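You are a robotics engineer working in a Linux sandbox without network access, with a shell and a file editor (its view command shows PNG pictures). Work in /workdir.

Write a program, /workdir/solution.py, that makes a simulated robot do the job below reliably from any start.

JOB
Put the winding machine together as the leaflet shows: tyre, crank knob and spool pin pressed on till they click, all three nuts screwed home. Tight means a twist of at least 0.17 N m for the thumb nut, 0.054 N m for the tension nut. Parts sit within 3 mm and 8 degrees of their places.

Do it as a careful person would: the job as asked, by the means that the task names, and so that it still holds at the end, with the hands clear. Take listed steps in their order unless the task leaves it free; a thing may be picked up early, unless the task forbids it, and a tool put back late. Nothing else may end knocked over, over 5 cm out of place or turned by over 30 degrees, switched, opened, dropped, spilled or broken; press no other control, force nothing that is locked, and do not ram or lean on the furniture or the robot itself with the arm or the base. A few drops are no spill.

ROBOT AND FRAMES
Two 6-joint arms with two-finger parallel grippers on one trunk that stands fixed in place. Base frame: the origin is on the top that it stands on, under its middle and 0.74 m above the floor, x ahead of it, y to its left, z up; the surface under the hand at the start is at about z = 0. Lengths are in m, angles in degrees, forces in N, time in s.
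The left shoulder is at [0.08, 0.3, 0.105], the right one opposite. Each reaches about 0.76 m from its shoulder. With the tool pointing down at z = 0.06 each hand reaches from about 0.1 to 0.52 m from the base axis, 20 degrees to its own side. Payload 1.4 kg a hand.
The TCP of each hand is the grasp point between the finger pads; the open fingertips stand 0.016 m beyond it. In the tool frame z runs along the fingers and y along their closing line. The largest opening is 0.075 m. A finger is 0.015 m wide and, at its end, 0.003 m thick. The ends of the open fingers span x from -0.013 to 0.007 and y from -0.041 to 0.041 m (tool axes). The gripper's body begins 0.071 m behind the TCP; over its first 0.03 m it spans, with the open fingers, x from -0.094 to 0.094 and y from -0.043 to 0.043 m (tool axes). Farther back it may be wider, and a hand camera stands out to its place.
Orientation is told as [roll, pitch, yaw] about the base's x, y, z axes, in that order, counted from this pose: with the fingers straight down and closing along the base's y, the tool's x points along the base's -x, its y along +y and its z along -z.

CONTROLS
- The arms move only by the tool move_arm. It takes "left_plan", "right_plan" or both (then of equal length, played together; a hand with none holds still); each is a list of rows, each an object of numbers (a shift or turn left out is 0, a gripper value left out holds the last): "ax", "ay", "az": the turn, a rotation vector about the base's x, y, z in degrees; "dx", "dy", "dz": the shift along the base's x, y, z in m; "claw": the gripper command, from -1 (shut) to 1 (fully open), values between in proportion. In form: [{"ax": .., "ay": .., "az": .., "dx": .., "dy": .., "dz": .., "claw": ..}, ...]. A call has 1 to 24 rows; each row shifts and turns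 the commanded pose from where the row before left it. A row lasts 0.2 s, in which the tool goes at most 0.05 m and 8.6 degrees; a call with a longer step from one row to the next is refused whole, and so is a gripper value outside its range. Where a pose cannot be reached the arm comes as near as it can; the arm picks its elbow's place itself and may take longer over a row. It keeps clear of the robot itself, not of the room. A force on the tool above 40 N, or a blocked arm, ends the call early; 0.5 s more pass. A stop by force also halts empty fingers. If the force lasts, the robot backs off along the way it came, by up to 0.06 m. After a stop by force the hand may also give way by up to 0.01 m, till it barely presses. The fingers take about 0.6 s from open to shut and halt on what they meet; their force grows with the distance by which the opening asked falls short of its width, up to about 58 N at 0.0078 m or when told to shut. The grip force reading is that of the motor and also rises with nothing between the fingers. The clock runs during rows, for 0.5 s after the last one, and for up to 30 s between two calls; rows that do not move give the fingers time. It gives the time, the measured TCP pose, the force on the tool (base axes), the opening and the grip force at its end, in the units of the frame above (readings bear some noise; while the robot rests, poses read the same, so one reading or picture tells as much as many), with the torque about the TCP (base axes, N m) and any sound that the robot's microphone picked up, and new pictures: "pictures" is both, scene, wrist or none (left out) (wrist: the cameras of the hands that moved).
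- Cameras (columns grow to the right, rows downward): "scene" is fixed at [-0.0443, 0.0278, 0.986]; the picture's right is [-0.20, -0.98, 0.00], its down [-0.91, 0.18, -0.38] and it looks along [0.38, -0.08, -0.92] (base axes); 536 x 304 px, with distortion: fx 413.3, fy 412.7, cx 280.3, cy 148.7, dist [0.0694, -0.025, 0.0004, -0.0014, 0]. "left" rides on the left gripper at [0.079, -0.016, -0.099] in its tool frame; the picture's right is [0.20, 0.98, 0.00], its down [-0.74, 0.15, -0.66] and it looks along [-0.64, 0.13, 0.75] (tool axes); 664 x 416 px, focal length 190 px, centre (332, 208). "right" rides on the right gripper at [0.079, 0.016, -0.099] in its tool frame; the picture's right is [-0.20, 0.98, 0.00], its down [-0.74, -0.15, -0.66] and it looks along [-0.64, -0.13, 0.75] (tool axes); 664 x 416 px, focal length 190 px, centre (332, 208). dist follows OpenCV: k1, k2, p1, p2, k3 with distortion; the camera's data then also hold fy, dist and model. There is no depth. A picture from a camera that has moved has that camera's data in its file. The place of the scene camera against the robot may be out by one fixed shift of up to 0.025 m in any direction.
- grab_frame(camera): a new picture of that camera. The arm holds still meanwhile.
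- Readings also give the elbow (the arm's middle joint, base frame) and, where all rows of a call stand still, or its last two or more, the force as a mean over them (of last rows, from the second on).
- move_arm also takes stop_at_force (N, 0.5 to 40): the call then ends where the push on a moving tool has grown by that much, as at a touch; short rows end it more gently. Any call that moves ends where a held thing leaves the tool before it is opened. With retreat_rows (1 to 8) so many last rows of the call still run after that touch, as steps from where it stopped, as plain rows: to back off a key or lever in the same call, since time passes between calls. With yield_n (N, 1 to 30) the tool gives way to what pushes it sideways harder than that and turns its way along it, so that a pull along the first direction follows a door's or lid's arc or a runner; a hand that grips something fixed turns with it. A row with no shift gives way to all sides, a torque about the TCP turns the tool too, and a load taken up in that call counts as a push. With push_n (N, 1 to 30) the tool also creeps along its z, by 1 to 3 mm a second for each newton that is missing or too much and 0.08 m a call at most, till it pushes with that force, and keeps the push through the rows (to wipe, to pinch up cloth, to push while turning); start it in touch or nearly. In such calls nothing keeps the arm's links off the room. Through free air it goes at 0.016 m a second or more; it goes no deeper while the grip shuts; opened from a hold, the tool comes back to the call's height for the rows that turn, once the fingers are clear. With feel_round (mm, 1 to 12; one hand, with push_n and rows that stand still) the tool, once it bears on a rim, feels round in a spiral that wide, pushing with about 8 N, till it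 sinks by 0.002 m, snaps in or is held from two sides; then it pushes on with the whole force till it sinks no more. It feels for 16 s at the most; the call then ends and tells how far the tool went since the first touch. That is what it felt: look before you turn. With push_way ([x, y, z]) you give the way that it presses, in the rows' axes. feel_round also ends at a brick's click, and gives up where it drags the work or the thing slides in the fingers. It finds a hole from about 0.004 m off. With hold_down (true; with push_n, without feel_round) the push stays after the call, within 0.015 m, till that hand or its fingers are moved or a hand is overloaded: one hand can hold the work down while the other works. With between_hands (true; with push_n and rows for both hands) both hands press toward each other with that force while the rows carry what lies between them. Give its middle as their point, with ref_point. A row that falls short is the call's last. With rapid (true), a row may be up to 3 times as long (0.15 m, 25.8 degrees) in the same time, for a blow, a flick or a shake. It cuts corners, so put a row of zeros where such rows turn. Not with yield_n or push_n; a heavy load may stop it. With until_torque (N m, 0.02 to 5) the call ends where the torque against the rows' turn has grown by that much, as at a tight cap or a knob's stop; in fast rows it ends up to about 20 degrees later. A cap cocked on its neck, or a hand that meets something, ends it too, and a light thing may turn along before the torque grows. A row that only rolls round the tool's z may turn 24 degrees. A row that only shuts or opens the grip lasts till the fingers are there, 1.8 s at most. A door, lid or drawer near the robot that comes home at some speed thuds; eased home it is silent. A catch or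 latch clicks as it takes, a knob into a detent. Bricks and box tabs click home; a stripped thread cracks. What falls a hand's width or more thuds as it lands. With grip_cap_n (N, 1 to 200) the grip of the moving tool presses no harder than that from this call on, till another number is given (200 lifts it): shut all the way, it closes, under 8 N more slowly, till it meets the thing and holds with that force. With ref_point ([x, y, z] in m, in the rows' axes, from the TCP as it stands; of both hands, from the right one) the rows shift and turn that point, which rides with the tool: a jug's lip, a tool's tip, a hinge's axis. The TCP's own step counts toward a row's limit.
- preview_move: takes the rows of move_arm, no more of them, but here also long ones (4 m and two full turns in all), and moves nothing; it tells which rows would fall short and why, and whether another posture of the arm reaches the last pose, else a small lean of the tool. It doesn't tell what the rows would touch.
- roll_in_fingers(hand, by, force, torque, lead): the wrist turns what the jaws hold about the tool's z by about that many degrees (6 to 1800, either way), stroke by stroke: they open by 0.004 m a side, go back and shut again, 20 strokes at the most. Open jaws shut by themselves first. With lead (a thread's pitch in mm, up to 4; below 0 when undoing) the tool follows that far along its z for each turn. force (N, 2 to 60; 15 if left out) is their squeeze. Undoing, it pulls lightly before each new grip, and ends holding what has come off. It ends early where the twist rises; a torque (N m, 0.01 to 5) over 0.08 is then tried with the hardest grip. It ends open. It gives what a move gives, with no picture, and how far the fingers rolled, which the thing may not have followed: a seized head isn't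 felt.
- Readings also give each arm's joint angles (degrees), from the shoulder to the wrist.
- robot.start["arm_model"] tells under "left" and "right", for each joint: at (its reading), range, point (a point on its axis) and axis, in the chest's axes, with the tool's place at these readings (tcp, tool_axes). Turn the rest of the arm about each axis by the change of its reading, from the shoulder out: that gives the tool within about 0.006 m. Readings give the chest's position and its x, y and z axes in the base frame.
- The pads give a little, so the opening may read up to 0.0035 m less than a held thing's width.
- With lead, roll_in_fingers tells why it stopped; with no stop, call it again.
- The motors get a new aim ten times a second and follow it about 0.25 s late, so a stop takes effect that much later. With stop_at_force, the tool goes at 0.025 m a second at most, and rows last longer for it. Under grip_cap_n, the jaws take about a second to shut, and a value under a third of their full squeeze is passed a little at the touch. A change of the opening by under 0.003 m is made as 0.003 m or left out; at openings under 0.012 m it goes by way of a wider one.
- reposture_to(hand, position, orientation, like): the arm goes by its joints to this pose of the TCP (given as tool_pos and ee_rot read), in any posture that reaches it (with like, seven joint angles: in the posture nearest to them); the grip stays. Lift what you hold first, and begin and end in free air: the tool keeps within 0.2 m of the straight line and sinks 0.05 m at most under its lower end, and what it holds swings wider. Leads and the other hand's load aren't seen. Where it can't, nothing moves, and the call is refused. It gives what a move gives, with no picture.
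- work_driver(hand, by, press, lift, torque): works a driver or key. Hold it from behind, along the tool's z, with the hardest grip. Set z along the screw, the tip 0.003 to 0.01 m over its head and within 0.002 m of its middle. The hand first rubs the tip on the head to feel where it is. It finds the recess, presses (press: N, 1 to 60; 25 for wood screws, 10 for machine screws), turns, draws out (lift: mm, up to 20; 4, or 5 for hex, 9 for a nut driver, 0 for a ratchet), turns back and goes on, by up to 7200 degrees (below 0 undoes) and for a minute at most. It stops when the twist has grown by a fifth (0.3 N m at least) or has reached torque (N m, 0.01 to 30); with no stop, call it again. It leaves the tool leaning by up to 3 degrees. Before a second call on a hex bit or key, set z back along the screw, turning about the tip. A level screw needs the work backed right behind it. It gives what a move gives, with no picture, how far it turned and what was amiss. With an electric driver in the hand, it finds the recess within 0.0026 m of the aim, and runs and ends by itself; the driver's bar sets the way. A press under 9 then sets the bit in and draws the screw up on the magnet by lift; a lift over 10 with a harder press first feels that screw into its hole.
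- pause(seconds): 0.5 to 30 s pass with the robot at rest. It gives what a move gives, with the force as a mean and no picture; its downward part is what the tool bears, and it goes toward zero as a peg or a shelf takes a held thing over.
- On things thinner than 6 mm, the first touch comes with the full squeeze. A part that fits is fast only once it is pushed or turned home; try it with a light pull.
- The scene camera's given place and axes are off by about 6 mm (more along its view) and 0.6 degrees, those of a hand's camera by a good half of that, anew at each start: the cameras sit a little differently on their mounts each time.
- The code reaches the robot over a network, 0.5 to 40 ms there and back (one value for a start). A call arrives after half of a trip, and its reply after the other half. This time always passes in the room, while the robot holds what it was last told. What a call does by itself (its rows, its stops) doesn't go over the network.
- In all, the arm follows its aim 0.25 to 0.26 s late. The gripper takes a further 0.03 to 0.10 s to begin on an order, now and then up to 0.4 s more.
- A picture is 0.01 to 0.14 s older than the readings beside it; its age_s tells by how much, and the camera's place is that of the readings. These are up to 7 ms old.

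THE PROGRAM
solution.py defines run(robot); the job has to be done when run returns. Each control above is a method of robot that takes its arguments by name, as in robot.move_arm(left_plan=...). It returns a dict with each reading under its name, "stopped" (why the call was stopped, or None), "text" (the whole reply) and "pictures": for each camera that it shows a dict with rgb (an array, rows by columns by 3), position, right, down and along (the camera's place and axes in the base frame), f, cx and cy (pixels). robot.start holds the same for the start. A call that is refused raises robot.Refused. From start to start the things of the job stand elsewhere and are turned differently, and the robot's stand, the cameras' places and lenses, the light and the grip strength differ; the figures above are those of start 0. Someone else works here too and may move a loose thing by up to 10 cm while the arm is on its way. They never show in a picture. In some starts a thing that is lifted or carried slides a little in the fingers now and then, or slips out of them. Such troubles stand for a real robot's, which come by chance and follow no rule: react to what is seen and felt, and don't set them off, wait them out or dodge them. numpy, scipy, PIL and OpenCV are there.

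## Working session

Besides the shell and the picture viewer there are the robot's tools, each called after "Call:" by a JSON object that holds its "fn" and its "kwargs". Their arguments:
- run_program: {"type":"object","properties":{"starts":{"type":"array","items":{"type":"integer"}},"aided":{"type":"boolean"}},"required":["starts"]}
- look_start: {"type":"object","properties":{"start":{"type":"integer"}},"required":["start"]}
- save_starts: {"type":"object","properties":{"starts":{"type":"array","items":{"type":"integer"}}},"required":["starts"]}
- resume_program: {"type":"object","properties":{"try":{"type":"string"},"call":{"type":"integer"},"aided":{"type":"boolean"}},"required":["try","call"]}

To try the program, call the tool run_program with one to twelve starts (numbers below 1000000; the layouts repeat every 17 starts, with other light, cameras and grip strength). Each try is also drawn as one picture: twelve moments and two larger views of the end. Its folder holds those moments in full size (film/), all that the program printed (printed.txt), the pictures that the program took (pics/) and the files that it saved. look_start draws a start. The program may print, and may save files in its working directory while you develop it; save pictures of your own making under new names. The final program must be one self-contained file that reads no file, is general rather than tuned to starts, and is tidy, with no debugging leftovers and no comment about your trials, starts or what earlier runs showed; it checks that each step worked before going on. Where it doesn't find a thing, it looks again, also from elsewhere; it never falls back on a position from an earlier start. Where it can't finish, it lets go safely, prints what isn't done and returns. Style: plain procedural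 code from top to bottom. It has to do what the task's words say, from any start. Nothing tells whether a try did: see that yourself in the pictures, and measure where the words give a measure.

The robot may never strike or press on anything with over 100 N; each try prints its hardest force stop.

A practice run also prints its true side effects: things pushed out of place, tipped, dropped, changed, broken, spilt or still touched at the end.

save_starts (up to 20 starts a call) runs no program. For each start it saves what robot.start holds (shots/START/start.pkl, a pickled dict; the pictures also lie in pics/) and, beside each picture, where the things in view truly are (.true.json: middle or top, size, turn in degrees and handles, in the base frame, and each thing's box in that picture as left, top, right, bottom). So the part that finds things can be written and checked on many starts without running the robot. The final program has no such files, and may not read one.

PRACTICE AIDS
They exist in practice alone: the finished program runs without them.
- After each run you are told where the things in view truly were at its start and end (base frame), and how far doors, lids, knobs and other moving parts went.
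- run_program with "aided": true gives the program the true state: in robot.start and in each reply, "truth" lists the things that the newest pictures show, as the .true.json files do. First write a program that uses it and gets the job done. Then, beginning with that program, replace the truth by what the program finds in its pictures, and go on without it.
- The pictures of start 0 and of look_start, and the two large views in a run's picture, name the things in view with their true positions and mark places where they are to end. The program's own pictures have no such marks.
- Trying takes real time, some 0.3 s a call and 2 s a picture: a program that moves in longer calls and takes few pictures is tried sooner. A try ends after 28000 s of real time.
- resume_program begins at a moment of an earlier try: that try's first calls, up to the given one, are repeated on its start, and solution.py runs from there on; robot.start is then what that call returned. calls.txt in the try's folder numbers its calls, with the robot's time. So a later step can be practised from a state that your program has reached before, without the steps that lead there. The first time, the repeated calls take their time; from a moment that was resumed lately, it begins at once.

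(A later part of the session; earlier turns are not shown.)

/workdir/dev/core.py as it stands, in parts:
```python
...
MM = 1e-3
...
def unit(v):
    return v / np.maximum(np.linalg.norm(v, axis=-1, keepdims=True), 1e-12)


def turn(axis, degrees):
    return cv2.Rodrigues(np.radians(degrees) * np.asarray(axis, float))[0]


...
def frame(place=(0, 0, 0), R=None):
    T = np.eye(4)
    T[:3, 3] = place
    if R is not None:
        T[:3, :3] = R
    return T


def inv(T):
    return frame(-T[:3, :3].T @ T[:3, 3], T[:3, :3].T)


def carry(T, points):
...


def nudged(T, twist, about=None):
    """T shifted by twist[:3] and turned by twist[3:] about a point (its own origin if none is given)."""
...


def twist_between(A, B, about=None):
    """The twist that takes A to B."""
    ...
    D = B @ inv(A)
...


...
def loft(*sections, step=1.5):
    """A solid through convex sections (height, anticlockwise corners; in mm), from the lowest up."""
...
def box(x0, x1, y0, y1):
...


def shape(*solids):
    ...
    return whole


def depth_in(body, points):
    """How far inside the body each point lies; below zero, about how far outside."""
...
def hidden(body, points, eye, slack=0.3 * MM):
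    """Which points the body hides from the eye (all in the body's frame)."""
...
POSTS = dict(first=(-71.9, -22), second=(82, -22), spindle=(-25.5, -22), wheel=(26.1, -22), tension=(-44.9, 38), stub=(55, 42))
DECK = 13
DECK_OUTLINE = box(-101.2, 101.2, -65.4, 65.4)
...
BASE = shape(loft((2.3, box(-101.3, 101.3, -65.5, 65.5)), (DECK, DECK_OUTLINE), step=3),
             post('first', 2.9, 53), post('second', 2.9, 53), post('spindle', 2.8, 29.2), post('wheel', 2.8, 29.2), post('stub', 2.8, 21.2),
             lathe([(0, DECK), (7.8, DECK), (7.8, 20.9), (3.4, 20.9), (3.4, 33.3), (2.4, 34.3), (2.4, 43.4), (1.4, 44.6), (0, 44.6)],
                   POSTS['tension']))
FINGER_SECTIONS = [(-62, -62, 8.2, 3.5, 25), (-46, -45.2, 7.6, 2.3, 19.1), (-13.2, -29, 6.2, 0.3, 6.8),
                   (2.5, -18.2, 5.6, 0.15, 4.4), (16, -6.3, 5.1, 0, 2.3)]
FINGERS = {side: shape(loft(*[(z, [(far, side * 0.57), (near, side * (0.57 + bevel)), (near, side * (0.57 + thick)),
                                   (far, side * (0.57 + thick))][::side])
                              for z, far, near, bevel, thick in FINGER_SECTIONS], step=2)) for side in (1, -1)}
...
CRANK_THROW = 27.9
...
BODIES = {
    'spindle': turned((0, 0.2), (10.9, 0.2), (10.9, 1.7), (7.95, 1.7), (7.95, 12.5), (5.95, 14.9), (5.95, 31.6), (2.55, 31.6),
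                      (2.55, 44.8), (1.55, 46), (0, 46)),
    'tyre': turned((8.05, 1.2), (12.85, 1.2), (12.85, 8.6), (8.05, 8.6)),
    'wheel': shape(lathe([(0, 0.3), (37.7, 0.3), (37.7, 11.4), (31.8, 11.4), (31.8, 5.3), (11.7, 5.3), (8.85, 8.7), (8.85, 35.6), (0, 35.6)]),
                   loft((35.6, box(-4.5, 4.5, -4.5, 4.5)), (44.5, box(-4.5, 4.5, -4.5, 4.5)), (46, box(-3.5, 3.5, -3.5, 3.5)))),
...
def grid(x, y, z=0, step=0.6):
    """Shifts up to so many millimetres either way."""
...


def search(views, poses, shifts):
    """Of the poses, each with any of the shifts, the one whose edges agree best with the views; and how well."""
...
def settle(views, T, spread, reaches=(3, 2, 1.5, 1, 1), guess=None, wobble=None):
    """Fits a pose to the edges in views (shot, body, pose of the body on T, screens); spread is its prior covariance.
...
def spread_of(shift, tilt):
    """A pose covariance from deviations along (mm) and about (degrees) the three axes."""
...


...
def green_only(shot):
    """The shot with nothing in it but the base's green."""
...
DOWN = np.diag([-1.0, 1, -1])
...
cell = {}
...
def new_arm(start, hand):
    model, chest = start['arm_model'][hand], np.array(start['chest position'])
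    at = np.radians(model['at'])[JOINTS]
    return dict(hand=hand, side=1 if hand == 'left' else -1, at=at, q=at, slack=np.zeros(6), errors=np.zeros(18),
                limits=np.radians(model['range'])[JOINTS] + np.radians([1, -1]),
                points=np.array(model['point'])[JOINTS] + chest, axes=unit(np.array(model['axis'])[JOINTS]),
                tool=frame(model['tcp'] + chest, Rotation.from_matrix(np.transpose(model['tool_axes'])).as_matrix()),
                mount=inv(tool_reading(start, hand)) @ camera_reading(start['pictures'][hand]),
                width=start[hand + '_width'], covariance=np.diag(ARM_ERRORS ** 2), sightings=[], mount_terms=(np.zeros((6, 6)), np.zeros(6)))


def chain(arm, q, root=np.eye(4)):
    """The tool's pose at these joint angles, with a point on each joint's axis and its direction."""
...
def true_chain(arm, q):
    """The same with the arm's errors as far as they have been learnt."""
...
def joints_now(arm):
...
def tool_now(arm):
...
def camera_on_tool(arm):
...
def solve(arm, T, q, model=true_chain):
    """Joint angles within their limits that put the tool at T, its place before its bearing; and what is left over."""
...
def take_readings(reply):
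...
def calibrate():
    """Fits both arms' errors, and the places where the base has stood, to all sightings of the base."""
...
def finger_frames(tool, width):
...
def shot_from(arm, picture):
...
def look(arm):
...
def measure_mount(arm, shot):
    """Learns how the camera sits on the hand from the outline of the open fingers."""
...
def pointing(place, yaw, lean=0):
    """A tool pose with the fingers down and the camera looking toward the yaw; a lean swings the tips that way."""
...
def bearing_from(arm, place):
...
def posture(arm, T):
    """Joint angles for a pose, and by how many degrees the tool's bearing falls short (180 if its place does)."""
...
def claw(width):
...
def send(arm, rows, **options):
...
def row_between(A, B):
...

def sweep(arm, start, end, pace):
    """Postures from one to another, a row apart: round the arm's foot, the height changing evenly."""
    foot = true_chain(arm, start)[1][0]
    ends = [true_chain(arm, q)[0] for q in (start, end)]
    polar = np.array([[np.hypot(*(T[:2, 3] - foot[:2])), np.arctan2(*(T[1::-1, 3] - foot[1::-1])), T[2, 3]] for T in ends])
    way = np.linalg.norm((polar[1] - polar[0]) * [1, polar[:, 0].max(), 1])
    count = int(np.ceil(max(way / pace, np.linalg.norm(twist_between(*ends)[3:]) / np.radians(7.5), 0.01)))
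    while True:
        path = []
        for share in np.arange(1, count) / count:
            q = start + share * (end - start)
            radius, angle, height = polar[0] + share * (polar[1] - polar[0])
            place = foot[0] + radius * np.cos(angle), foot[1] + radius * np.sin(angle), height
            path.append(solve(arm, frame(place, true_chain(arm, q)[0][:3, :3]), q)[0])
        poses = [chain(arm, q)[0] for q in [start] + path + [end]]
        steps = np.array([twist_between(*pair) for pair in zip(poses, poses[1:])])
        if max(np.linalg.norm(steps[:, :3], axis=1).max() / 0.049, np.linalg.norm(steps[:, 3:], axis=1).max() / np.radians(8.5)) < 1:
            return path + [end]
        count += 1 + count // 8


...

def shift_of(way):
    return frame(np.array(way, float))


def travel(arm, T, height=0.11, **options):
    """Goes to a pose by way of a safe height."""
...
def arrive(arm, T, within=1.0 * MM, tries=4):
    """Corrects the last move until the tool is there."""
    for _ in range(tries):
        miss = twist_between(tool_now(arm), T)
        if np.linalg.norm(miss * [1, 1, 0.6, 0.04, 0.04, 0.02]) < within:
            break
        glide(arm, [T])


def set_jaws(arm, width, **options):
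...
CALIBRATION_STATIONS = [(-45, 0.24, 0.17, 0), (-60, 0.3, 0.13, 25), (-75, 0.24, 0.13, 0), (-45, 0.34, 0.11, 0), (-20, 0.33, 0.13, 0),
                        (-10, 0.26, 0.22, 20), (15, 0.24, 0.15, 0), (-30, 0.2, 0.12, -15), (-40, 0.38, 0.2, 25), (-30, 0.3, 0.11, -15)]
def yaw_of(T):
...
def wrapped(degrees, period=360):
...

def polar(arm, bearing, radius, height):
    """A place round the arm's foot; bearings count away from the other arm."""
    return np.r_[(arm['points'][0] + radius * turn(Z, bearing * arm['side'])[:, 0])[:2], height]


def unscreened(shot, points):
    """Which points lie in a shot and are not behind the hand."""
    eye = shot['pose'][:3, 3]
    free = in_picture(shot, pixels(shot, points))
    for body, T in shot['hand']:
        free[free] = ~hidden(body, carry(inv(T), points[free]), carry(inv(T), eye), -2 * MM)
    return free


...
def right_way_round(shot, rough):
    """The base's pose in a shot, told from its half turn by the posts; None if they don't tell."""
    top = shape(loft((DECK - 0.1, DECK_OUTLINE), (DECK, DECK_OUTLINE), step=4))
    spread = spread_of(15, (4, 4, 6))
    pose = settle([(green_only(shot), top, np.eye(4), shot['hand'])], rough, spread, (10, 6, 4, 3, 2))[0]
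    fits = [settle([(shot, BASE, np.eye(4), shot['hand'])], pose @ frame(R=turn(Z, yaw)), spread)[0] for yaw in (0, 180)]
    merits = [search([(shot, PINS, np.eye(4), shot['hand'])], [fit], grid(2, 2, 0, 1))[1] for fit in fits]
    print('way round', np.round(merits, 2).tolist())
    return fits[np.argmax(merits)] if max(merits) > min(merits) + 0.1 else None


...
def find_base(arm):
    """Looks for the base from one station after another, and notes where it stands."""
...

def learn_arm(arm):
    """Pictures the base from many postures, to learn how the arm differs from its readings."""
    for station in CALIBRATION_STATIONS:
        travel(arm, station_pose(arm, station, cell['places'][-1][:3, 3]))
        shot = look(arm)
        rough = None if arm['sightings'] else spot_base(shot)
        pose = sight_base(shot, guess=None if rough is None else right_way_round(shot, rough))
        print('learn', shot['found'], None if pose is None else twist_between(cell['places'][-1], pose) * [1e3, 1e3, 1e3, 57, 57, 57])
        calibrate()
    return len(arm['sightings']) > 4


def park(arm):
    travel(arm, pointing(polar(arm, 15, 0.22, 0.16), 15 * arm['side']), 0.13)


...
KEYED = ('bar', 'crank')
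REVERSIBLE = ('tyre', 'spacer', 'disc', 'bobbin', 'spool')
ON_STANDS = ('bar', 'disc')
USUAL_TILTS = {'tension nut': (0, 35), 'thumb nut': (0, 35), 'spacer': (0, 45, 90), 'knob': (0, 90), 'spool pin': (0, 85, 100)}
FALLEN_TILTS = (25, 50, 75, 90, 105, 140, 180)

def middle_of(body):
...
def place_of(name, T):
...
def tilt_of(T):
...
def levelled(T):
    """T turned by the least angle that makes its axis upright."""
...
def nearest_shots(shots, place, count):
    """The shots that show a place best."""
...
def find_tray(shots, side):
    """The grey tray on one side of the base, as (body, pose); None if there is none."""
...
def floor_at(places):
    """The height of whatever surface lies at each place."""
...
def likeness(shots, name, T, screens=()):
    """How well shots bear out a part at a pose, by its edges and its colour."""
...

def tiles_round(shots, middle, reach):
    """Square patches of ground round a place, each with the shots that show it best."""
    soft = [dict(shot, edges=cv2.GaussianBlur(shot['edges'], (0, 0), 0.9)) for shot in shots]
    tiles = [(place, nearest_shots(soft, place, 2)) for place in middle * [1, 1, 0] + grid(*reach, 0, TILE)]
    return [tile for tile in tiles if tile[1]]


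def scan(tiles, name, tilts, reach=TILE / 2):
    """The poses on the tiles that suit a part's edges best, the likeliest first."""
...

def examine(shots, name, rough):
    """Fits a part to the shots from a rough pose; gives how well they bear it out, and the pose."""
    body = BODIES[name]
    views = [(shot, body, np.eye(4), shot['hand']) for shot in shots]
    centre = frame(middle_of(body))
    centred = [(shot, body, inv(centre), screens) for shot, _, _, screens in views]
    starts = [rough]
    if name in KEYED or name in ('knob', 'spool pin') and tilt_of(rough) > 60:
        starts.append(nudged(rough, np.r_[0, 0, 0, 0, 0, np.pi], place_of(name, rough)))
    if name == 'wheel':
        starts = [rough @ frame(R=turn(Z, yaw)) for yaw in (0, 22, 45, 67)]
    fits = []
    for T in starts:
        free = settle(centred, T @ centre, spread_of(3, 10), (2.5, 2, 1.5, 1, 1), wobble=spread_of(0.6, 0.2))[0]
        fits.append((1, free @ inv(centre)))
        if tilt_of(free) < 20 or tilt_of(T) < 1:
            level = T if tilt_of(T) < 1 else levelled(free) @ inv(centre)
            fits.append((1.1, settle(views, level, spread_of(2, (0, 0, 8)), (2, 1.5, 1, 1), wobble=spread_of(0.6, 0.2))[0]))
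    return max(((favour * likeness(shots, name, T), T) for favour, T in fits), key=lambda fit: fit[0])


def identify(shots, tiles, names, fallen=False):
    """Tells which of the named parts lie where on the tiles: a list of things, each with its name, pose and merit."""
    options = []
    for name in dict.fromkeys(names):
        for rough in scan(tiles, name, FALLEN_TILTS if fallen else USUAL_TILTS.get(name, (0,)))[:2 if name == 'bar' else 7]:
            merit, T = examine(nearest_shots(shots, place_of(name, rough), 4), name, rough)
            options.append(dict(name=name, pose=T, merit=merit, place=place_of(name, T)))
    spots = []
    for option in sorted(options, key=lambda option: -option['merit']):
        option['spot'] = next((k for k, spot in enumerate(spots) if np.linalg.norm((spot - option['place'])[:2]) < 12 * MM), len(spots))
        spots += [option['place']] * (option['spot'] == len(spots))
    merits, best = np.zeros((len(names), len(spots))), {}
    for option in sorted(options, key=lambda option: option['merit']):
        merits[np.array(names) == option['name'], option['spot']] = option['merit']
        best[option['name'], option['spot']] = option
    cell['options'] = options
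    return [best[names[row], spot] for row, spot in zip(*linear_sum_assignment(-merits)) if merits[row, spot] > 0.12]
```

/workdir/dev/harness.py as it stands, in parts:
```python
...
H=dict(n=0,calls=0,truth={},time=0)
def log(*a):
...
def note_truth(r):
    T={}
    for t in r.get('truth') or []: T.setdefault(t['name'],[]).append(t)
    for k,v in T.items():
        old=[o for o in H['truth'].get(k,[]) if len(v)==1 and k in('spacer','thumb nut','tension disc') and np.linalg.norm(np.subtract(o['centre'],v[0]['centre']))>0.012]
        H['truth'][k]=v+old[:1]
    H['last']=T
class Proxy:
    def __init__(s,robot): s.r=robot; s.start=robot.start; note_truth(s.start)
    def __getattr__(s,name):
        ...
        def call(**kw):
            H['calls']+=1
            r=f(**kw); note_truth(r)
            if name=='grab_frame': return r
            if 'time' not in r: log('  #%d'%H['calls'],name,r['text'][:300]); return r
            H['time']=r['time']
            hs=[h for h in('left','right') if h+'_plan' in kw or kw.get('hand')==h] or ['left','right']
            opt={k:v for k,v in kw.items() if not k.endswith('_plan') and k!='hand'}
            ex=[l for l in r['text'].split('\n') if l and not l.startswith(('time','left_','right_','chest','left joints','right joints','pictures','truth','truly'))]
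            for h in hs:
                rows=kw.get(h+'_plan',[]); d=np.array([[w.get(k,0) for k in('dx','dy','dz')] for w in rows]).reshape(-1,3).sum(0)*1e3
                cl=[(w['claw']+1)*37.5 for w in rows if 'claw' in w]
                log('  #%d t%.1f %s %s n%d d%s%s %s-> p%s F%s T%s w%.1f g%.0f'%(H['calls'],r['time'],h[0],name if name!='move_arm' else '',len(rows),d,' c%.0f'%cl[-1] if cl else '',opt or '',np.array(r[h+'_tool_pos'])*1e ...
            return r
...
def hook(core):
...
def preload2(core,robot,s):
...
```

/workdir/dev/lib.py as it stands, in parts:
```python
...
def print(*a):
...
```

```bash
cd /workdir && python - <<'EOF'
import re
s=open('src/p5_move.py').read()
a=s.index('def sweep('); b=s.index('def shift_of(')
s=s[:a]+'''def rows_needed(arm, start, end):
    """The step between two postures, in rows."""
    step = twist_between(chain(arm, start)[0], chain(arm, end)[0])
    return max(np.linalg.norm(step[:3]) / 0.049, np.linalg.norm(step[3:]) / np.radians(8.5))


def sweep(arm, start, end, pace):
    """Postures from one to another, a row apart: round the arm's foot, the height changing evenly."""
    foot = true_chain(arm, start)[1][0]
    ends = [true_chain(arm, q)[0] for q in (start, end)]
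    polar = np.array([[np.hypot(*(T[:2, 3] - foot[:2])), np.arctan2(*(T[1::-1, 3] - foot[1::-1])), T[2, 3]] for T in ends])
    way = np.linalg.norm((polar[1] - polar[0]) * [1, polar[:, 0].max(), 1])
    count = int(np.ceil(max(way / pace, np.linalg.norm(twist_between(*ends)[3:]) / np.radians(7.5), 0.01)))
    for _ in range(4):
        path = [start]
        for share in np.arange(1, count) / count:
            q = start + share * (end - start)
            radius, angle, height = polar[0] + share * (polar[1] - polar[0])
            place = foot[0] + radius * np.cos(angle), foot[1] + radius * np.sin(angle), height
            path.append(solve(arm, frame(place, true_chain(arm, q)[0][:3, :3]), q)[0])
        steps = list(zip(path, path[1:] + [end]))
        longest = max(rows_needed(arm, *step) for step in steps)
        if longest < 1:
            break
        count = int(count * min(longest, 1.3)) + 1
    return [q for a, b in steps for q in np.linspace(a, b, 2 if rows_needed(arm, a, b) < 1 else int(abs(b - a).sum() / 0.06) + 2)[1:]]


def rows_through(arm, goals, pace=0.045):
    """The rows that take the tool through poses, each reached as nearly as the arm can."""
    path = [joints_now(arm)]
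    for T in goals:
        path += path[-1:] * (len(path) > 1) + sweep(arm, path[-1], posture(arm, T)[0], pace)
    poses = [chain(arm, q)[0] for q in path]
    return [row_between(*pair) for pair in zip(poses, poses[1:])]


def glide(arm, goals, pace=0.045, width=None, **options):
    rows = rows_through(arm, goals, pace)
    if width is not None:
        rows[0]['claw'] = claw(width)
    return send(arm, rows, **options)


def reachable(arm, T):
    """Whether the arm gets to a pose, and keeps clear of the robot there."""
    q, short = posture(arm, T)
    if short > 1.5:
        return False
    easy = pointing(polar(arm, arm['side'] * bearing_from(arm, T[:3, 3]), 0.28, 0.1), bearing_from(arm, T[:3, 3]))
    poses = [chain(arm, angles)[0] for angles in (joints_now(arm), posture(arm, easy)[0], q)]
    reply = cell['robot'].preview_move(**{arm['hand'] + '_plan': [row_between(*pair) for pair in zip(poses, poses[1:])]})
    return 'row 2' not in str(reply.get(arm['hand'] + ' hand would fall short'))


def raised(T, mm):
    return shift_of(Z * mm * MM) @ T


def polar(arm, bearing, radius, height):
    """A place round the arm's foot; bearings count away from the other arm."""
    return np.r_[(arm['points'][0] + radius * turn(Z, bearing * arm['side'])[:, 0])[:2], height]


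def radius_from(arm, place):
    return np.linalg.norm((place - arm['points'][0])[..., :2], axis=-1)


'''+s[b:]
s=s.replace('''        glide(arm, [T])

''','''        if glide(arm, [T])['stopped']:
            break
    return np.linalg.norm(twist_between(tool_now(arm), T)[:3]) < 3 * within

''')
s+='''

def push(arm, force, rows, **options):
    """Creeps straight down until the tool bears on something with a force."""
    here = joints_now(arm)
    lower = solve(arm, raised(tool_now(arm), -20), here)[0]
    way = unit(chain(arm, lower)[0][:3, 3] - chain(arm, here)[0][:3, 3])
    return send(arm, rows, push_n=force, push_way=way.tolist(), **options)


def still(count):
    return [{} for _ in range(int(np.clip(count, 1, 24)))]
'''
open('src/p5_move.py','w').write(s)
s=open('src/p6_base.py').read()
a=s.index('def polar('); b=s.index('def unscreened(')
s=s[:a]+s[b:]
s=s.replace("    print('way round', np.round(merits, 2).tolist())\n","")
s=s.replace("[1e3, 1e3, 1e3, 57, 57, 57])\n","[1e3, 1e3, 1e3, 57, 57, 57])  #D\n")
s=s.replace('''def learn_arm(arm):
    """Pictures the base from many postures, to learn how the arm differs from its readings."""
    for station in CALIBRATION_STATIONS:''','''def learn_arm(arm, stations):
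    """Pictures the base from many postures, to learn how the arm differs from its readings."""
    for station in stations:''')
open('src/p6_base.py','w').write(s)

s=open('src/p7_find.py').read()
s=s.replace("USUAL_TILTS = {'tension nut': (0, 35), 'thumb nut': (0, 35), 'spacer': (0, 45, 90), 'knob': (0, 90), 'spool pin': (0, 85, 100)}\nFALLEN_TILTS = (25, 50, 75, 90, 105, 140, 180)",
"USUAL_TILTS = {'tension nut': (35,), 'thumb nut': (35,), 'spacer': (30, 60, 90), 'knob': (70, 90), 'spool pin': (80, 100)}\nFALLEN_TILTS = (25, 50, 75, 90, 105, 140, 180)\nSURVEY_STATIONS = [(-80, 0.18, 0.13, 70), (-70, 0.18, 0.13, 0), (-35, 0.18, 0.13, 0), (0, 0.18, 0.13, 0), (10, 0.18, 0.13, -70), (35, 0.18, 0.13, 0),\n                   (25, 0.28, 0.13, 0), (0, 0.28, 0.13, 0), (-25, 0.28, 0.13, 0), (-50, 0.28, 0.13, 0),\n                   (-35, 0.36, 0.115, 0), (-15, 0.36, 0.115, 0), (0, 0.36, 0.115, 0), (15, 0.36, 0.115, 0)]")
s=s.replace('''def tiles_round(shots, middle, reach):
    """Square patches of ground round a place, each with the shots that show it best."""
    soft = [dict(shot, edges=cv2.GaussianBlur(shot['edges'], (0, 0), 0.9)) for shot in shots]
''','''def softened(shots):
    return [dict(shot, edges=cv2.GaussianBlur(shot['edges'], (0, 0), 0.9)) for shot in shots]


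def tiles_round(shots, middle, reach):
    """Square patches of ground round a place, each with the shots that show it best."""
    soft = softened(shots)
''')
a=s.index('def examine(')
s=s[:a]+'''def examine(shots, name, rough):
    """Fits a part to the shots from a rough pose; gives how well they bear it out, and the pose."""
    body = BODIES[name]
    rims = [tray for tray in cell['trays'] if by_rim(tray, place_of(name, rough))]
    views = [(shot, body, np.eye(4), shot['hand'] + rims) for shot in shots]
    centre = frame(middle_of(body))
    centred = [(shot, body, inv(centre), screens) for shot, _, _, screens in views]
    starts = [rough]
    if name in KEYED or name in ('knob', 'spool pin') and tilt_of(rough) > 60:
        starts.append(nudged(rough, np.r_[0, 0, 0, 0, 0, np.pi], place_of(name, rough)))
    if name == 'wheel':
        starts = [rough @ frame(R=turn(Z, yaw)) for yaw in (0, 22, 45, 67)]
    fits = []
    for T in starts:
        if name == 'bar':
            T = settle(views, T, spread_of(3, (0, 0, 3)), (2.5, 2, 1.5), wobble=spread_of(0.6, 0.2))[0]
            T = search(views, [T], grid(24, 0, 0, 0.8) @ T[:3, :3].T)[0]
        free = settle(centred, T @ centre, spread_of(3, 10), (2.5, 2, 1.5, 1, 1), wobble=spread_of(0.6, 0.2))[0]
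        fits.append((1 if rims or tilt_of(free) > 65 else 0.75, free @ inv(centre)))
        if tilt_of(free) < 20 or tilt_of(T) < 1:
            level = T if tilt_of(T) < 1 else levelled(free) @ inv(centre)
            fits.append((1.1, settle(views, level, spread_of(2, (0, 0, 8)), (2, 1.5, 1, 1), wobble=spread_of(0.6, 0.2))[0]))
    return max(((favour * likeness(shots, name, T, rims), T) for favour, T in fits), key=lambda fit: fit[0])


def by_rim(tray, place):
    return abs((abs(carry(inv(tray[1]), place)[:2]) - tray[0]['edges'][:, :2].max(0)).max()) < 25 * MM


def sightings_of(shots, tiles, name, tilts, most):
    """The places on the tiles where a part may lie, level or at these tilts; the likeliest first."""
    options = []
    for rough in scan(tiles, name, (0,))[:most] + (scan(tiles, name, tilts)[:most] if tilts else []):
        merit, T = examine(nearest_shots(shots, place_of(name, rough), 3), name, rough)
        options.append(dict(name=name, pose=T, merit=merit, place=place_of(name, T)))
    return sorted(options, key=lambda option: -option['merit'])


def identify(shots, tiles, names):
    """Tells which of the named parts lie where on the tiles: a list of things, each with its name and pose."""
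    options = [option for name in dict.fromkeys(names)
               for option in sightings_of(shots, tiles, name, USUAL_TILTS.get(name), 2 if name in ('bar', 'wheel') else 5)]
    spots = []
    for option in sorted(options, key=lambda option: -option['merit']):
        option['spot'] = next((k for k, spot in enumerate(spots) if np.linalg.norm((spot - option['place'])[:2]) < 12 * MM), len(spots))
        spots += [option['place']] * (option['spot'] == len(spots))
    merits, best = np.zeros((len(names), len(spots))), {}
    for option in sorted(options, key=lambda option: option['merit']):
        merits[np.array(names) == option['name'], option['spot']] = option['merit']
        best[option['name'], option['spot']] = option
    cell['options'] = options  #D
    return [best[names[row], spot] for row, spot in zip(*linear_sum_assignment(-merits)) if merits[row, spot] > 0.15]


def survey(arm):
    """Shots of all the ground in front of an arm."""
    shots = []
    for bearing, radius, height, aside in SURVEY_STATIONS:
        travel(arm, pointing(polar(arm, bearing, radius, height), arm['side'] * (bearing + aside)), width=0)
        shots.append(look(arm))
    return shots
'''
open('src/p7_find.py','w').write(s)
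EOF
cat > src/p8_plan.py <<'EOF'
TIP = 16.5
GRIPS = {'spindle': (11.9, 26, 8, 30), 'tyre': (25.7, 5.5, 3.5, 6), 'wheel': (17.7, 28, 10, 45), 'spacer': (15.3, 14, 6, 25),
         'bar': (30, 4, 3.5, 55), 'thumb nut': (23.8, 9.3, 5, 25), 'disc': (26, 3, 4, 25), 'tension nut': (21.2, 9.3, 5, 25),
         'crank': (19.2, 4.5, 3.5, 40), 'knob': (16.6, 18, 6, 50), 'spool pin': (19.8, 7, 5, 50), 'shaft': (5.9, 26, 6, 30),
         'bobbin': (20, 6, 5.5, 15), 'spool': (27.8, 8, 6.5, 20)}
HAND = shape(loft((-130, box(-45, 45, -94, 94)), (-71, box(-45, 45, -94, 94)), step=40),
             loft((-130, box(45, 93, -40, 40)), (-85, box(45, 93, -40, 40)), step=40))
HAND_CORNERS = np.vstack([grid(45, 90, 0, 45) - 71 * MM * Z, np.array([(91, -36, -85), (91, 36, -85), (100, -36, -125), (100, 36, -125)]) * MM])
FINGER_CORNERS = np.array([(x, y, z) for z, far, near, _, thick in FINGER_SECTIONS[1:] for x in (far, (far + near) / 2, near)
                           for y in (0, thick)]) * MM
LEAN_LIMITS = -55, 45


def grip_of(thing):
    """Width, height over the foot and depth in the fingers (mm) of a thing's grip, and its force."""
    return GRIPS['shaft' if thing['name'] == 'spool pin' and tilt_of(thing['pose']) > 30 else thing['name']]


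def placed(*but):
    return [thing for thing in cell['things'] if thing['pose'] is not None and not any(thing is other for other in but)]


def solids(*but):
    """All that is known to stand on the table, as (body, pose)."""
    return [(BASE, cell['places'][-1])] + cell['trays'] + cell['stands'] + [(BODIES[thing['name']], thing['pose']) for thing in placed(*but)]


def outline_points(bodies):
    return np.vstack([carry(T, body['edges'][:, :3]) for body, T in bodies])


def clutter(place, *but):
    """Points on and under all that stands near a place."""
    points = outline_points(solids(*but))
    points = points[np.linalg.norm((points - place)[:, :2], axis=1) < 0.14]
    points = (points[:, None] - np.arange(0, 0.09, 0.005)[:, None] * Z).reshape(-1, 3)
    points = points[points[:, 2] > 2 * MM]
    return points[np.unique(np.round(points / (2 * MM)).astype(int) @ [1, 2000, 4000000], return_index=True)[1]]


def finger_points(tool, width):
    return np.vstack([carry(tool, (FINGER_CORNERS + Y * width / 2) * [1, side, 1]) for side in (1, -1)])


def in_bounds(tool, width):
    """Whether the hand stays above the floor, and where it is low, close to the trays."""
    tips, corners = finger_points(tool, width), carry(tool, HAND_CORNERS)
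    if (tips[:, 2] - floor_at(tips)).min() < 0 or (corners[:, 2] - floor_at(corners)).min() < 5 * MM:
        return False
    rims = outline_points(cell['trays'])
    beyond = corners[:, 0] - 0.4 * corners[:, 2] > rims[:, 0].max() + 0.035
    aside = (corners[:, 2] < 0.12) & ((corners[:, 1] > rims[:, 1].max() + 0.085) | (corners[:, 1] < rims[:, 1].min() - 0.15))
    return not (beyond | aside).any()


def clearance(cloud, tool, width, opening):
    """How far (mm) the hand stays from the points while its fingers go between a width and an opening."""
    local = carry(inv(tool), cloud)
    high = local[local[:, 2] < -60 * MM]
    gap = abs(local[:, 1])
    local[:, 1] = np.where(gap < width / 2 + 1.5 * MM, gap - width / 2, np.maximum(1.5 * MM, gap - opening / 2))
    near = local[(local[:, 2] < 22 * MM) & (local[:, 1] < 30 * MM) & (abs(local[:, 0] + 25 * MM) < 40 * MM)]
    return -max(depth_in(FINGERS[1], near).max(initial=-1), depth_in(HAND, high).max(initial=-1) + 4 * MM) / MM


def with_level_y(T):
    """The pose of a round part, spun about its axis so that its y is level."""
    return frame(T[:3, 3], turn(Z, np.degrees(np.arctan2(T[1, 2], T[0, 2]))) @ turn(Y, tilt_of(T)))


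def grasps(arm, thing):
    """All the ways to hold a thing with the fingers more or less down, as (cost, lean against its axis, pose, tool); cheapest first."""
    name, T = thing['name'], thing['pose']
    _, height, bite, _ = grip_of(thing)
    poses = [T] + [T @ frame(2 * middle_of(BODIES[name]), turn(Y, 180))] * (name in REVERSIBLE and tilt_of(T) > 45)
    ways = []
    for pose in poses if name in KEYED else map(with_level_y, poses):
        for spin, lean in np.ndindex(2 if name in KEYED else 24, 72):
            spun, lean = pose @ frame(R=turn(Z, spin * (180 if name in KEYED else 15))), wrapped(5 * lean)
            R = spun[:3, :3] @ turn(Y, -lean) @ DOWN
            slant, sideways = np.degrees(np.arccos(np.clip(-R[2, 2], -1, 1))), abs(np.degrees(np.arcsin(R[2, 1])))
            if slant < 57 and sideways < 35:
                roll = wrapped(np.degrees(np.arctan2(-R[0, 1], R[1, 1])) - bearing_from(arm, pose[:3, 3]))
                cost = 1.5 * (lean != 0) + 2 * (not LEAN_LIMITS[0] <= lean <= LEAN_LIMITS[1]) + slant / 80 + sideways / 20 + abs(roll) / 300
                for less in (0, 1, 2.2, 3.5)[:4 if bite > 5 else 2] if abs(roll) < 135 else ():
                    tool = frame(carry(spun, Z * height * MM), R) @ frame((0, 0, (bite - less - TIP) * MM))
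                    ways.append((cost + 0.4 * less, lean, spun, tool))
    return sorted(ways, key=lambda way: way[0])


def plan_grasp(arm, thing, seat):
    """The best way to take a thing, and whether it can go from there straight to its seat; None if there is no way."""
    name, width = thing['name'], grip_of(thing)[0] * MM
    points = outline_points([(BODIES[name], thing['pose'])])
    above = (points[:, 2] - floor_at(points)).min()
    rise = np.clip(above - 7 * MM * (name in ON_STANDS and above > 3.5 * MM), -4 * MM, 4 * MM)
    wider = points[np.hypot(*BODIES[name]['edges'][:, :2].T) > (1 if name in KEYED else width / 2 + 1.5 * MM)]
    cloud = np.vstack([clutter(points.mean(0), thing) + rise * Z, wider])
    best = dict(merit=-np.inf)
    for cost, lean, pose, tool in grasps(arm, thing):
        if 4.5 - cost <= best['merit']:
            break
        if not in_bounds(raised(tool, -rise / MM), width + 8 * MM):
            continue
        room, opening = max((min(clearance(cloud, tool, width, width + 2 * gap * MM), gap / 2 + 1), width + 2 * gap * MM) for gap in (3, 4.5, 7))
        merit = room - cost - 3 * (room < 0.5)
        if merit > best['merit'] and room > -0.6 and reachable(arm, tool) and posture(arm, raised(tool, 20))[1] < 8:
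            direct = lean == 0 and tilt_of(pose) < 10
            if direct and name in KEYED:
                direct = all(reachable(arm, raised(seat @ frame(R=turn(Z, yaw)) @ inv(pose) @ tool, 25)) for yaw in (-5, 5))
                merit -= 2 * (not direct)
            if merit > best['merit']:
                best = dict(merit=merit, tool=tool, pose=pose, opening=opening, direct=direct, lean=lean, room=room, rise=rise)
    return best if 'tool' in best else None


def free_spots(arm, near):
    """Places within easy reach with room round them, the best first."""
    rims = outline_points(cell['trays'])
    spots = np.array([polar(arm, bearing, radius, 0) for bearing in range(-60, 31, 3) for radius in np.arange(0.23, 0.35, 0.015)])
    spots = spots[(spots[:, 1] < rims[:, 1].max()) & (spots[:, 1] > rims[:, 1].min()) & (floor_at(spots) < DECK * MM)]
    spots[:, 2] = floor_at(spots)
    points = outline_points(solids())[::2, :2]
    room = np.array([np.linalg.norm(points - spot[:2], axis=1).min() for spot in spots])
    worth = np.minimum(room, 0.05) - 0.04 * np.linalg.norm(spots - near, axis=1) - 0.1 * abs(radius_from(arm, spots) - 0.28)
    chosen = []
    for spot in spots[np.argsort(-worth)][:120]:
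        chosen += [spot] * all(np.linalg.norm(spot - other) > 0.03 for other in chosen)
    return chosen[:5]


def plan_rest(arm, thing):
    """Where to set the load down: upright if the hand can lean so far, else lying so that it can next time. Gives (pose, tool)."""
    name, held, width = thing['name'], thing['held'], arm['width']
    lying = 99 if name in ('spool pin', 'spindle') else 90
    spots = free_spots(arm, tool_now(arm)[:3, 3])
    for tilts in ((0,), (lying, -lying)):
        best = -np.inf, None
        for spot in spots:
            cloud = clutter(spot)
            for tilt, roll in [(tilt, roll) for tilt in tilts for roll in range(-105, 106, 15)]:
                R = turn(Z, bearing_from(arm, spot) + roll) @ turn(Y, tilt)
                pose = frame(spot, R) @ frame(-middle_of(BODIES[name]))
                points = outline_points([(BODIES[name], pose)])
                pose, points = raised(pose, (spot[2] - points[:, 2].min()) / MM), points + Z * (spot[2] - points[:, 2].min())
                tool = pose @ inv(held)
                awkward = abs(abs(roll) - 90) / 30 if name in KEYED else 3 * max(0, R[:2, 2] @ unit(spot[:2] - arm['points'][0][:2]) + 0.3)
                merit = 6 - awkward * (name in KEYED or tilt != 0) - abs(roll) / 200
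                if merit > best[0] and tool[2, 2] < -0.5 and in_bounds(raised(tool, 1.5), width + 12 * MM):
                    apart = np.linalg.norm(points[::8, None, :2] - cloud[::3, :2], axis=2).min(initial=1) / MM
                    room = min(6, clearance(cloud, tool, width, width + 14 * MM), apart - 6)
                    if room > 1 and merit + room - 6 > best[0] and reachable(arm, tool) and posture(arm, raised(tool, 25))[1] < 5:
                        best = merit + room - 6, (pose, tool)
            if best[0] > 5:
                break
        if best[1] is not None:
            return best[1]
    return None


def tool_for(seat, held, yaw):
    """The tool's pose that puts a round load upright on a seat, the camera looking toward the yaw."""
    load = pointing((0, 0, 0), yaw) @ held
    return frame(seat[:3, 3], levelled(load)[:3, :3]) @ inv(held)


def plan_yaw(arm, thing, seat, lift, rolls=range(-90, 91, 10)):
    """The yaw at which the hand has most room at a seat, and sees it best; None if the seat is out of reach."""
    cloud, ahead = clutter(seat[:3, 3], thing), bearing_from(arm, seat[:3, 3])
    wide = cloud[np.linalg.norm((cloud - seat[:3, 3])[:, :2], axis=1) > arm['width'] / 2 + 2 * MM]
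    others = solids(thing)
    worth = []
    for roll in rolls:
        tool = tool_for(seat, thing['held'], ahead + roll)
        eye, top = (raised(tool, lift) @ camera_on_tool(arm))[:3, 3], raised(seat, lift - 5)[:3, 3] + 12 * MM * unit(tool[:3, 0])
        screened = any(hidden(body, carry(inv(T), top[None]), carry(inv(T), eye))[0] for body, T in others)
        worth.append((min(clearance(wide, tool, arm['width'], arm['width'] + 10 * MM), 8) - abs(roll) / 60 - 3 * screened, ahead + roll))
    for _, yaw in sorted(worth, reverse=True):
        tool = tool_for(seat, thing['held'], yaw)
        if posture(arm, raised(tool, lift))[1] < 3 and reachable(arm, tool):
            return yaw
    return None
EOF
cat > src/p9_handle.py <<'EOF'
NUDGES = [(0, 0), (0, 0), (1.2, 0), (-1.2, 0), (0, 1.2), (0, -1.2), (2.5, 0), (-2.5, 0)]


def go(arm, T, **options):
    """Goes to a pose, on the way above all that stands on the table."""
    hang = 0
    for tool in (tool_now(arm), T):
        load = [(BODIES[thing['name']], tool @ thing['held']) for thing in [arm['load']] if thing]
        hang = max(hang, tool[2, 3] - outline_points([(HAND, tool)] + finger_frames(tool, 0.04) + load)[:, 2].min())
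    return travel(arm, T, outline_points(solids())[:, 2].max() + 12 * MM + hang, **options)


def use(arm):
    """Takes the other arm out of this one's way."""
    for other in cell['arms'].values():
        if other is not arm and np.linalg.norm(tool_now(other)[:3, 3] - parking(other)[:3, 3]) > 0.02:
            go(other, parking(other))


def parking(arm):
    return pointing(polar(arm, 20, 0.22, 0.16), 20 * arm['side'])


def two_views(arm, place):
    """Shots of a place from two sides."""
    radius, bearing = radius_from(arm, place), bearing_from(arm, place)
    points = outline_points(solids())
    spot = polar(arm, arm['side'] * bearing, np.clip(radius, 0.18, 0.4), 0)
    spot[2] = max(55 * MM, points[np.linalg.norm((points - spot)[:, :2], axis=1) < 0.075, 2].max(initial=0) + 12 * MM) + TIP * MM
    first = np.sign(arm['q'][5] + 1e-9) * (45 if radius > 0.16 else 70)
    go(arm, pointing(spot, bearing + first), width=0.06)
    shots = [look(arm)]
    glide(arm, [pointing(spot, bearing - first)])
    return shots + [look(arm)]


def unclaimed(option, thing):
    return all(np.linalg.norm((option['place'] - place_of(other['name'], other['pose']))[:2]) > 10 * MM for other in placed(thing))


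def refresh(shots, thing):
    """Refits the tray and the loose things next to a thing."""
    place = place_of(thing['name'], thing['pose'])
    for k, (body, T) in enumerate(cell['trays']):
        if by_rim((body, T), place):
            views = [(shot, body, np.eye(4), shot['hand']) for shot in shots]
            T, merit = search([(shot, *view[1:]) for shot, view in zip(softened(shots), views)], [T], grid(8, 8, 0, 1))
            cell['trays'][k] = body, settle(views, T, spread_of((1.5, 1.5, 0), (0, 0, 0.5)), (1.5, 1))[0]
    for other in placed(thing):
        if not other['fitted'] and np.linalg.norm(place_of(other['name'], other['pose']) - place) < 0.06:
            views = [(shot, BODIES[other['name']], np.eye(4), shot['hand']) for shot in softened(shots)]
            T, merit = search(views, [other['pose']], grid(8, 8, 0, 1))
            other['pose'] = T if merit > 0.15 else other['pose']


def close_look(arm, thing, rough):
    """Looks for a thing round a rough pose and notes where it lies. Gives the shots, and whether it was there."""
    name = thing['name']
    place = place_of(name, rough)
    shots = two_views(arm, place)
    views = [(shot, BODIES[name], np.eye(4), shot['hand']) for shot in softened(shots)]
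    merit, T = examine(shots, name, search(views, [rough], grid(12, 12, 2, 2))[0])
    options = [dict(merit=merit, pose=T, place=place_of(name, T))]
    if merit < 0.6 or tilt_of(T) > 1:
        options += sightings_of(shots, tiles_round(shots, place, (0, 0)), name, tilts_for(thing), 2)
    options = sorted((option for option in options if unclaimed(option, thing)), key=lambda option: -option['merit'])
    print('LOOK', name, [(round(o['merit'], 2), (o['place'] * 1e3).round(1), round(tilt_of(o['pose']))) for o in options[:3]], check(name))  #D
    if not options or options[0]['merit'] < 0.3:
        return shots, False
    thing['pose'] = options[0]['pose']
    refresh(shots, thing)
    return shots, True


def tilts_for(thing):
    return FALLEN_TILTS if thing['missed'] else USUAL_TILTS.get(thing['name'])


def nearest_arm(place):
    return min(cell['arms'].values(), key=lambda arm: radius_from(arm, place))


def locate(thing):
    """Finds a thing where it was last seen, else round there, else anywhere. Gives the arm and its shots, or None."""
    name, arms = thing['name'], sorted(cell['arms'].values(), key=lambda arm: arm is not thing['arm'])
    shots, last = [], thing['pose']
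    for stage in range(4):
        if stage == 0:
            roughs = [last] if last is not None else []
        else:
            thing.update(pose=None, missed=True)
            if stage > 1:
                use(arms[stage - 2])
                shots = survey(arms[stage - 2])
            middle, reach = (place_of(name, last), (120, 120)) if stage == 1 and shots else (np.r_[0.28, 0.22 * arms[stage % 2]['side'], 0], (240, 300))
            tilts = USUAL_TILTS.get(name) if stage == 1 and not thing['fell'] else FALLEN_TILTS
            options = sightings_of(shots, tiles_round(shots, middle, reach), name, tilts, 8) if shots else []
            print('SEEK', stage, name, [(round(o['merit'], 2), (o['place'] * 1e3).round(), unclaimed(o, thing)) for o in options[:5]])  #D
            roughs = []
            for option in options:
                fresh = all(np.linalg.norm(option['place'] - place_of(name, rough)) > 25 * MM for rough in roughs)
                roughs += [option['pose']] * (fresh and option['merit'] > 0.15 and unclaimed(option, thing))
        for rough in roughs[:2]:
            place = place_of(name, rough)
            arm = thing['arm'] if radius_from(thing['arm'], place) < 0.45 else nearest_arm(place)
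            use(arm)
            shots, there = close_look(arm, thing, rough)
            if there:
                return arm, shots
    return None


def watch_load(arm, shot, shift):
    """Refits how the load sits in the fingers, given how far (mm) it may have shifted; False if it is gone."""
    thing, axes = arm['load'], shot['tool'][:3, :3]
    T, turned = shot['tool'] @ thing['held'], np.kron(np.eye(2), axes)
    views = [(shot, BODIES[thing['name']], np.eye(4), shot['hand'])]
    guess, merit = search(views, [T], np.vstack([grid(4, 0.5, 0, 0.5), grid(0, 0.5, 6, 0.5)] if shift[2] > shift[0] else [grid(4, 1, 0, 0.5)]) @ axes.T)
    spread = turned @ spread_of(shift, (0.7, 2, 2 if thing['name'] in KEYED else 0.01)) @ turned.T
    T, _, found = settle(views, T, spread, (1.5, 1, 1, 1), guess)
    thing['held'] = inv(shot['tool']) @ T
    print('  HELD merit %.2f found %.2f' % (merit, found), thing['held'][:3, 3] * 1e3, 'axis', np.degrees(thing['held'][:2, 2]))  #D
    return holding(arm)


def holding(arm):
    """Whether the fingers still hold their load; if not, it is to be looked for below them."""
    thing = arm['load']
    if abs(arm['width'] - thing['width']) > 2.5 * MM + 0.1 * thing['width']:
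        print('LOST', thing['name'], arm['width'], check(thing['name']))  #D
        tool = tool_now(arm)
        thing.update(pose=frame(tool[:3, 3] * [1, 1, 0]), missed=True, fell=True)
        arm['load'] = None
    return arm['load'] is not None


def pick(arm, thing, way, shots):
    """Takes a thing in the planned way and lifts it; False if that fails."""
    name, (width, _, _, squeeze) = thing['name'], grip_of(thing)
    body, grip = BODIES[name], inv(way['pose']) @ way['tool']
    tips = finger_points(way['tool'], way['opening'])[:, 2].min()
    hover = np.clip((outline_points([(body, way['pose'])])[:, 2].max() - tips) / MM + 10, 20, 45)
    go(arm, raised(way['tool'], hover), width=max(way['opening'] + 10 * MM, 0.045))
    shots = shots + [look(arm)]
    views = [(shot, body, np.eye(4), shot['hand']) for shot in shots]
    loose = 0.01 if tilt_of(way['pose']) < 1 else 3
    pose = settle(views, way['pose'], spread_of(1.5, (loose, loose, 3 if name in KEYED else loose)), (2, 1.5, 1), wobble=spread_of(0.4, 0.15))[0]
    pose = settle(views[-1:], pose, spread_of((1.5, 1.5, 0.2), 0.01), (1.5, 1))[0]
    merit = likeness(shots[-1:], name, pose)
    print('PICK', name, 'merit %.2f' % merit, (pose - way['pose'])[:3, 3] * 1e3, {k: np.round(v * (1e3 if k in ('rise', 'opening') else 1), 1) for k, v in way.items() if k not in ('tool', 'pose')}, 'yaw', round(yaw_of(way['tool'] @ frame(R=DOWN))))  #D
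    if merit < 0.15:
        return False
    tool = pose @ grip
    glide(arm, [raised(tool, hover - 6)], width=way['opening'])
    glide(arm, [raised(tool, 4)], 0.012)
    arrive(arm, tool, tries=3)
    miss = twist_between(tool, tool_now(arm))[:3] / MM
    print('  miss', miss)  #D
    if np.linalg.norm(miss) < 4:
        set_jaws(arm, 0, grip_cap_n=squeeze)
    if abs(arm['width'] - width * MM) > 2 * MM + 0.06 * width * MM:
        set_jaws(arm, way['opening'])
        glide(arm, [raised(tool_now(arm), 25)], 0.015)
        return False
    held = inv(tool_now(arm)) @ pose
    held[1, 3] -= carry(held, Z * grip_of(thing)[1] * MM)[1]
    if name in ON_STANDS and outline_points([(body, pose)])[:, 2].min() > 9.5 * MM:
        cell['stands'].append((body, raised(pose, -6 * (name == 'bar'))))
    thing.update(pose=None, held=held, width=arm['width'])
    arm['load'] = thing
    glide(arm, [raised(tool_now(arm), 22)], 0.012)
    return watch_load(arm, look(arm), (2, 0.5, 0.5))


def let_go(arm, gap=10, lift=30):
    """Opens the fingers and lifts them off the load."""
    thing = arm['load']
    thing['pose'], arm['load'] = tool_now(arm) @ thing['held'], None
    set_jaws(arm, arm['width'] + gap * MM)
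    if lift:
        glide(arm, [raised(tool_now(arm), lift)], 0.015)


def set_down(arm):
    """Sets the load down on a free spot."""
    thing = arm['load']
    pose, tool = plan_rest(arm, thing) or (None, None)
    print('REST', None if pose is None else (pose[:3, 3] * 1e3, tilt_of(pose), tool[2, :3]))  #D
    if pose is not None:
        go(arm, raised(tool, 20))
        if not holding(arm):
            return
        glide(arm, [raised(tool, 5)], 0.012)
    push(arm, 3, still(7 if pose is not None else 24))
    glide(arm, [raised(tool_now(arm), 2)])
    let_go(arm, 14, 35)
    thing['missed'] = False if pose is not None else thing['missed']


def fetch(thing, seat):
    """Gets a thing upright into a hand, standing it up or turning it first if need be. Gives the arm, or None."""
    for _ in range(6):
        arm, shots = locate(thing) or (None, None)
        if arm is None:
            return None
        way = plan_grasp(arm, thing, seat)
        if way is None:
            print('NO WAY', thing['name'])  #D
            other = next(other for other in cell['arms'].values() if other is not arm)
            thing['arm'] = other if plan_grasp(other, thing, seat) else arm
        elif pick(arm, thing, way, shots):
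            if way['direct'] and abs(thing['held'][0, 2]) < 0.12:
                return arm
            set_down(arm)
    return None


def move_base(T):
    """Notes that the base, with all that is on it, now stands at T."""
    T = frame(T[:3, 3] * [1, 1, 0], turn(Z, yaw_of(T)))
    for thing in placed():
        if thing['fitted']:
            thing['pose'] = T @ inv(cell['places'][-1]) @ thing['pose']
    cell['places'].append(T)


def base_in(shot, screens=()):
    """The base's pose as a shot shows it."""
    base = cell['places'][-1]
    fitted = [(BODIES[thing['name']], thing['pose']) for thing in placed() if thing['fitted']]
    views = [(shot, BASE, np.eye(4), shot['hand'] + list(screens) + fitted)]
    spread = spread_of((3, 3, 1.5), (0.4, 0.4, 1))
    pose, _, found = settle(views, base, spread, guess=search(views, [base], grid(5, 5, 0, 1))[0])
    if found < 0.4:
        top = shape(loft((DECK - 0.1, DECK_OUTLINE), (DECK, DECK_OUTLINE), step=4))
        spread = spread_of((10, 10, 1.5), (0.4, 0.4, 5))
        rough = settle([(green_only(shot), top, *views[0][2:])], base, spread, (20, 14, 10, 6, 3, 2))[0]
        pose, _, found = max((pose, None, found), settle(views, base, spread, guess=rough), key=lambda fit: fit[2])
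    print('  base found %.2f' % found, twist_between(base, pose) * [1e3, 1e3, 1e3, 57, 57, 57])  #D
    if found < 0.3:
        return base
    if np.linalg.norm(twist_between(base, pose) * [1, 1, 0, 0, 0, 0.1]) > 3 * MM:
        move_base(pose)
    return pose


def height_over(arm, seat):
    """How far (mm) the load's foot is above a seat."""
    return ((tool_now(arm) @ arm['load']['held'])[2, 3] - seat[2, 3]) / MM


def lower_on(arm, on_base, entry, depth):
    """Brings the load over its seat on the base and down, past the top of its post (mm), to a depth (mm) below that top.

    Gives the seat as last seen, or None."""
    thing = arm['load']
    name, seat = thing['name'], cell['places'][-1] @ on_base
    lift = entry - on_base[2, 3] / MM + 3
    yaw = 0 if name in KEYED else plan_yaw(arm, thing, seat, lift)
    if yaw is None:
        return None

    def aim():
        return seat @ inv(thing['held']) if name in KEYED else tool_for(seat, thing['held'], yaw)

    go(arm, raised(aim(), lift + 8))
    for attempt, nudge in enumerate(NUDGES):
        if not holding(arm):
            return None
        arrive(arm, raised(aim(), lift + 1), 2.5 * MM, 2)
        shot = look(arm)
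        if not watch_load(arm, shot, (1.5, 0.4, 0.7) if attempt else (0.7, 0.4, 1.5)) or abs(thing['held'][0, 2]) > 0.15:
            return None
        seen = base_in(shot, [(BODIES[name], shot['tool'] @ thing['held'])]) @ on_base
        seat = frame(seen[:3, 3], turn(Z, yaw_of(seen)))
        goal = aim() @ frame(np.r_[nudge, 0] * MM)
        arrive(arm, raised(goal, lift), 0.8 * MM, 5)
        print('TRY', name, nudge, 'start', twist_between(raised(goal, lift), tool_now(arm)) * [1e3, 1e3, 1e3, 57, 57, 57])  #D
        push(arm, 5, still(min(lift, depth + 9) / 2.2 + 3))
        if holding(arm) and lift - 3 - depth < height_over(arm, seat) < lift - 8:
            wiggle = [dict(dx=x * MM, dy=y * MM) for x, y in ((2, 0), (-2, 2), (-2, -2), (2, -2), (2, 2), (-2, 2), (-2, -2), (2, -2), (0, 2))]
            print('  wiggle at', height_over(arm, seat))  #D
            push(arm, 6, wiggle + still(3))
        if not holding(arm):
            return None
        print('  pushed to %.1f (want < %.1f)' % (height_over(arm, seat), lift - 3 - depth), twist_between(goal, tool_now(arm)) * [1e3, 1e3, 1e3, 57, 57, 57])  #D
        if height_over(arm, seat) < lift - 3 - depth:
            return seat
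        glide(arm, [raised(tool_now(arm), lift + 7 - height_over(arm, seat))], 0.012)
    return None


def height_seen(arm, thing, on_base):
    """Looks how far (mm) above its seat a thing sits on the base, and notes its pose; None if it isn't there."""
    shot, body = look(arm), BODIES[thing['name']]
    thing['pose'] = None
    seat = base_in(shot, [(body, cell['places'][-1] @ on_base)]) @ on_base
    screens = [(BODIES[other['name']], other['pose']) for other in placed() if other['fitted']]
    views = [(shot, body, np.eye(4), shot['hand'] + screens)]
    T, merit = search(views, [seat], grid(0.4, 0.4, 9, 0.4) + 6 * MM * Z)
    thing['pose'] = cell['places'][-1] @ on_base @ inv(seat) @ T
    print('SEEN', thing['name'], 'merit %.2f' % merit, (T - seat)[:3, 3] * 1e3, check(thing['name'], True))  #D
    return (T - seat)[2, 3] / MM if merit > 0.15 else None
EOF
cat > src/pa_job.py <<'EOF'
PARTS = {'left': ['spindle', 'tyre', 'disc', 'disc', 'tension nut', 'knob', 'spool pin', 'bobbin', 'spool'],
         'right': ['wheel', 'spacer', 'spacer', 'bar', 'thumb nut', 'thumb nut', 'crank']}
KNOB_POST = POSTS['wheel'][0] + CRANK_THROW, POSTS['wheel'][1]
BAR_MIDDLE = np.mean([POSTS['first'], POSTS['second']], 0)
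# In the leaflet's order: the part, its place on the base, the heights (mm) of its seat and of the top of its post,
# and how far below that top it has to get before it is let go, pressed or turned.
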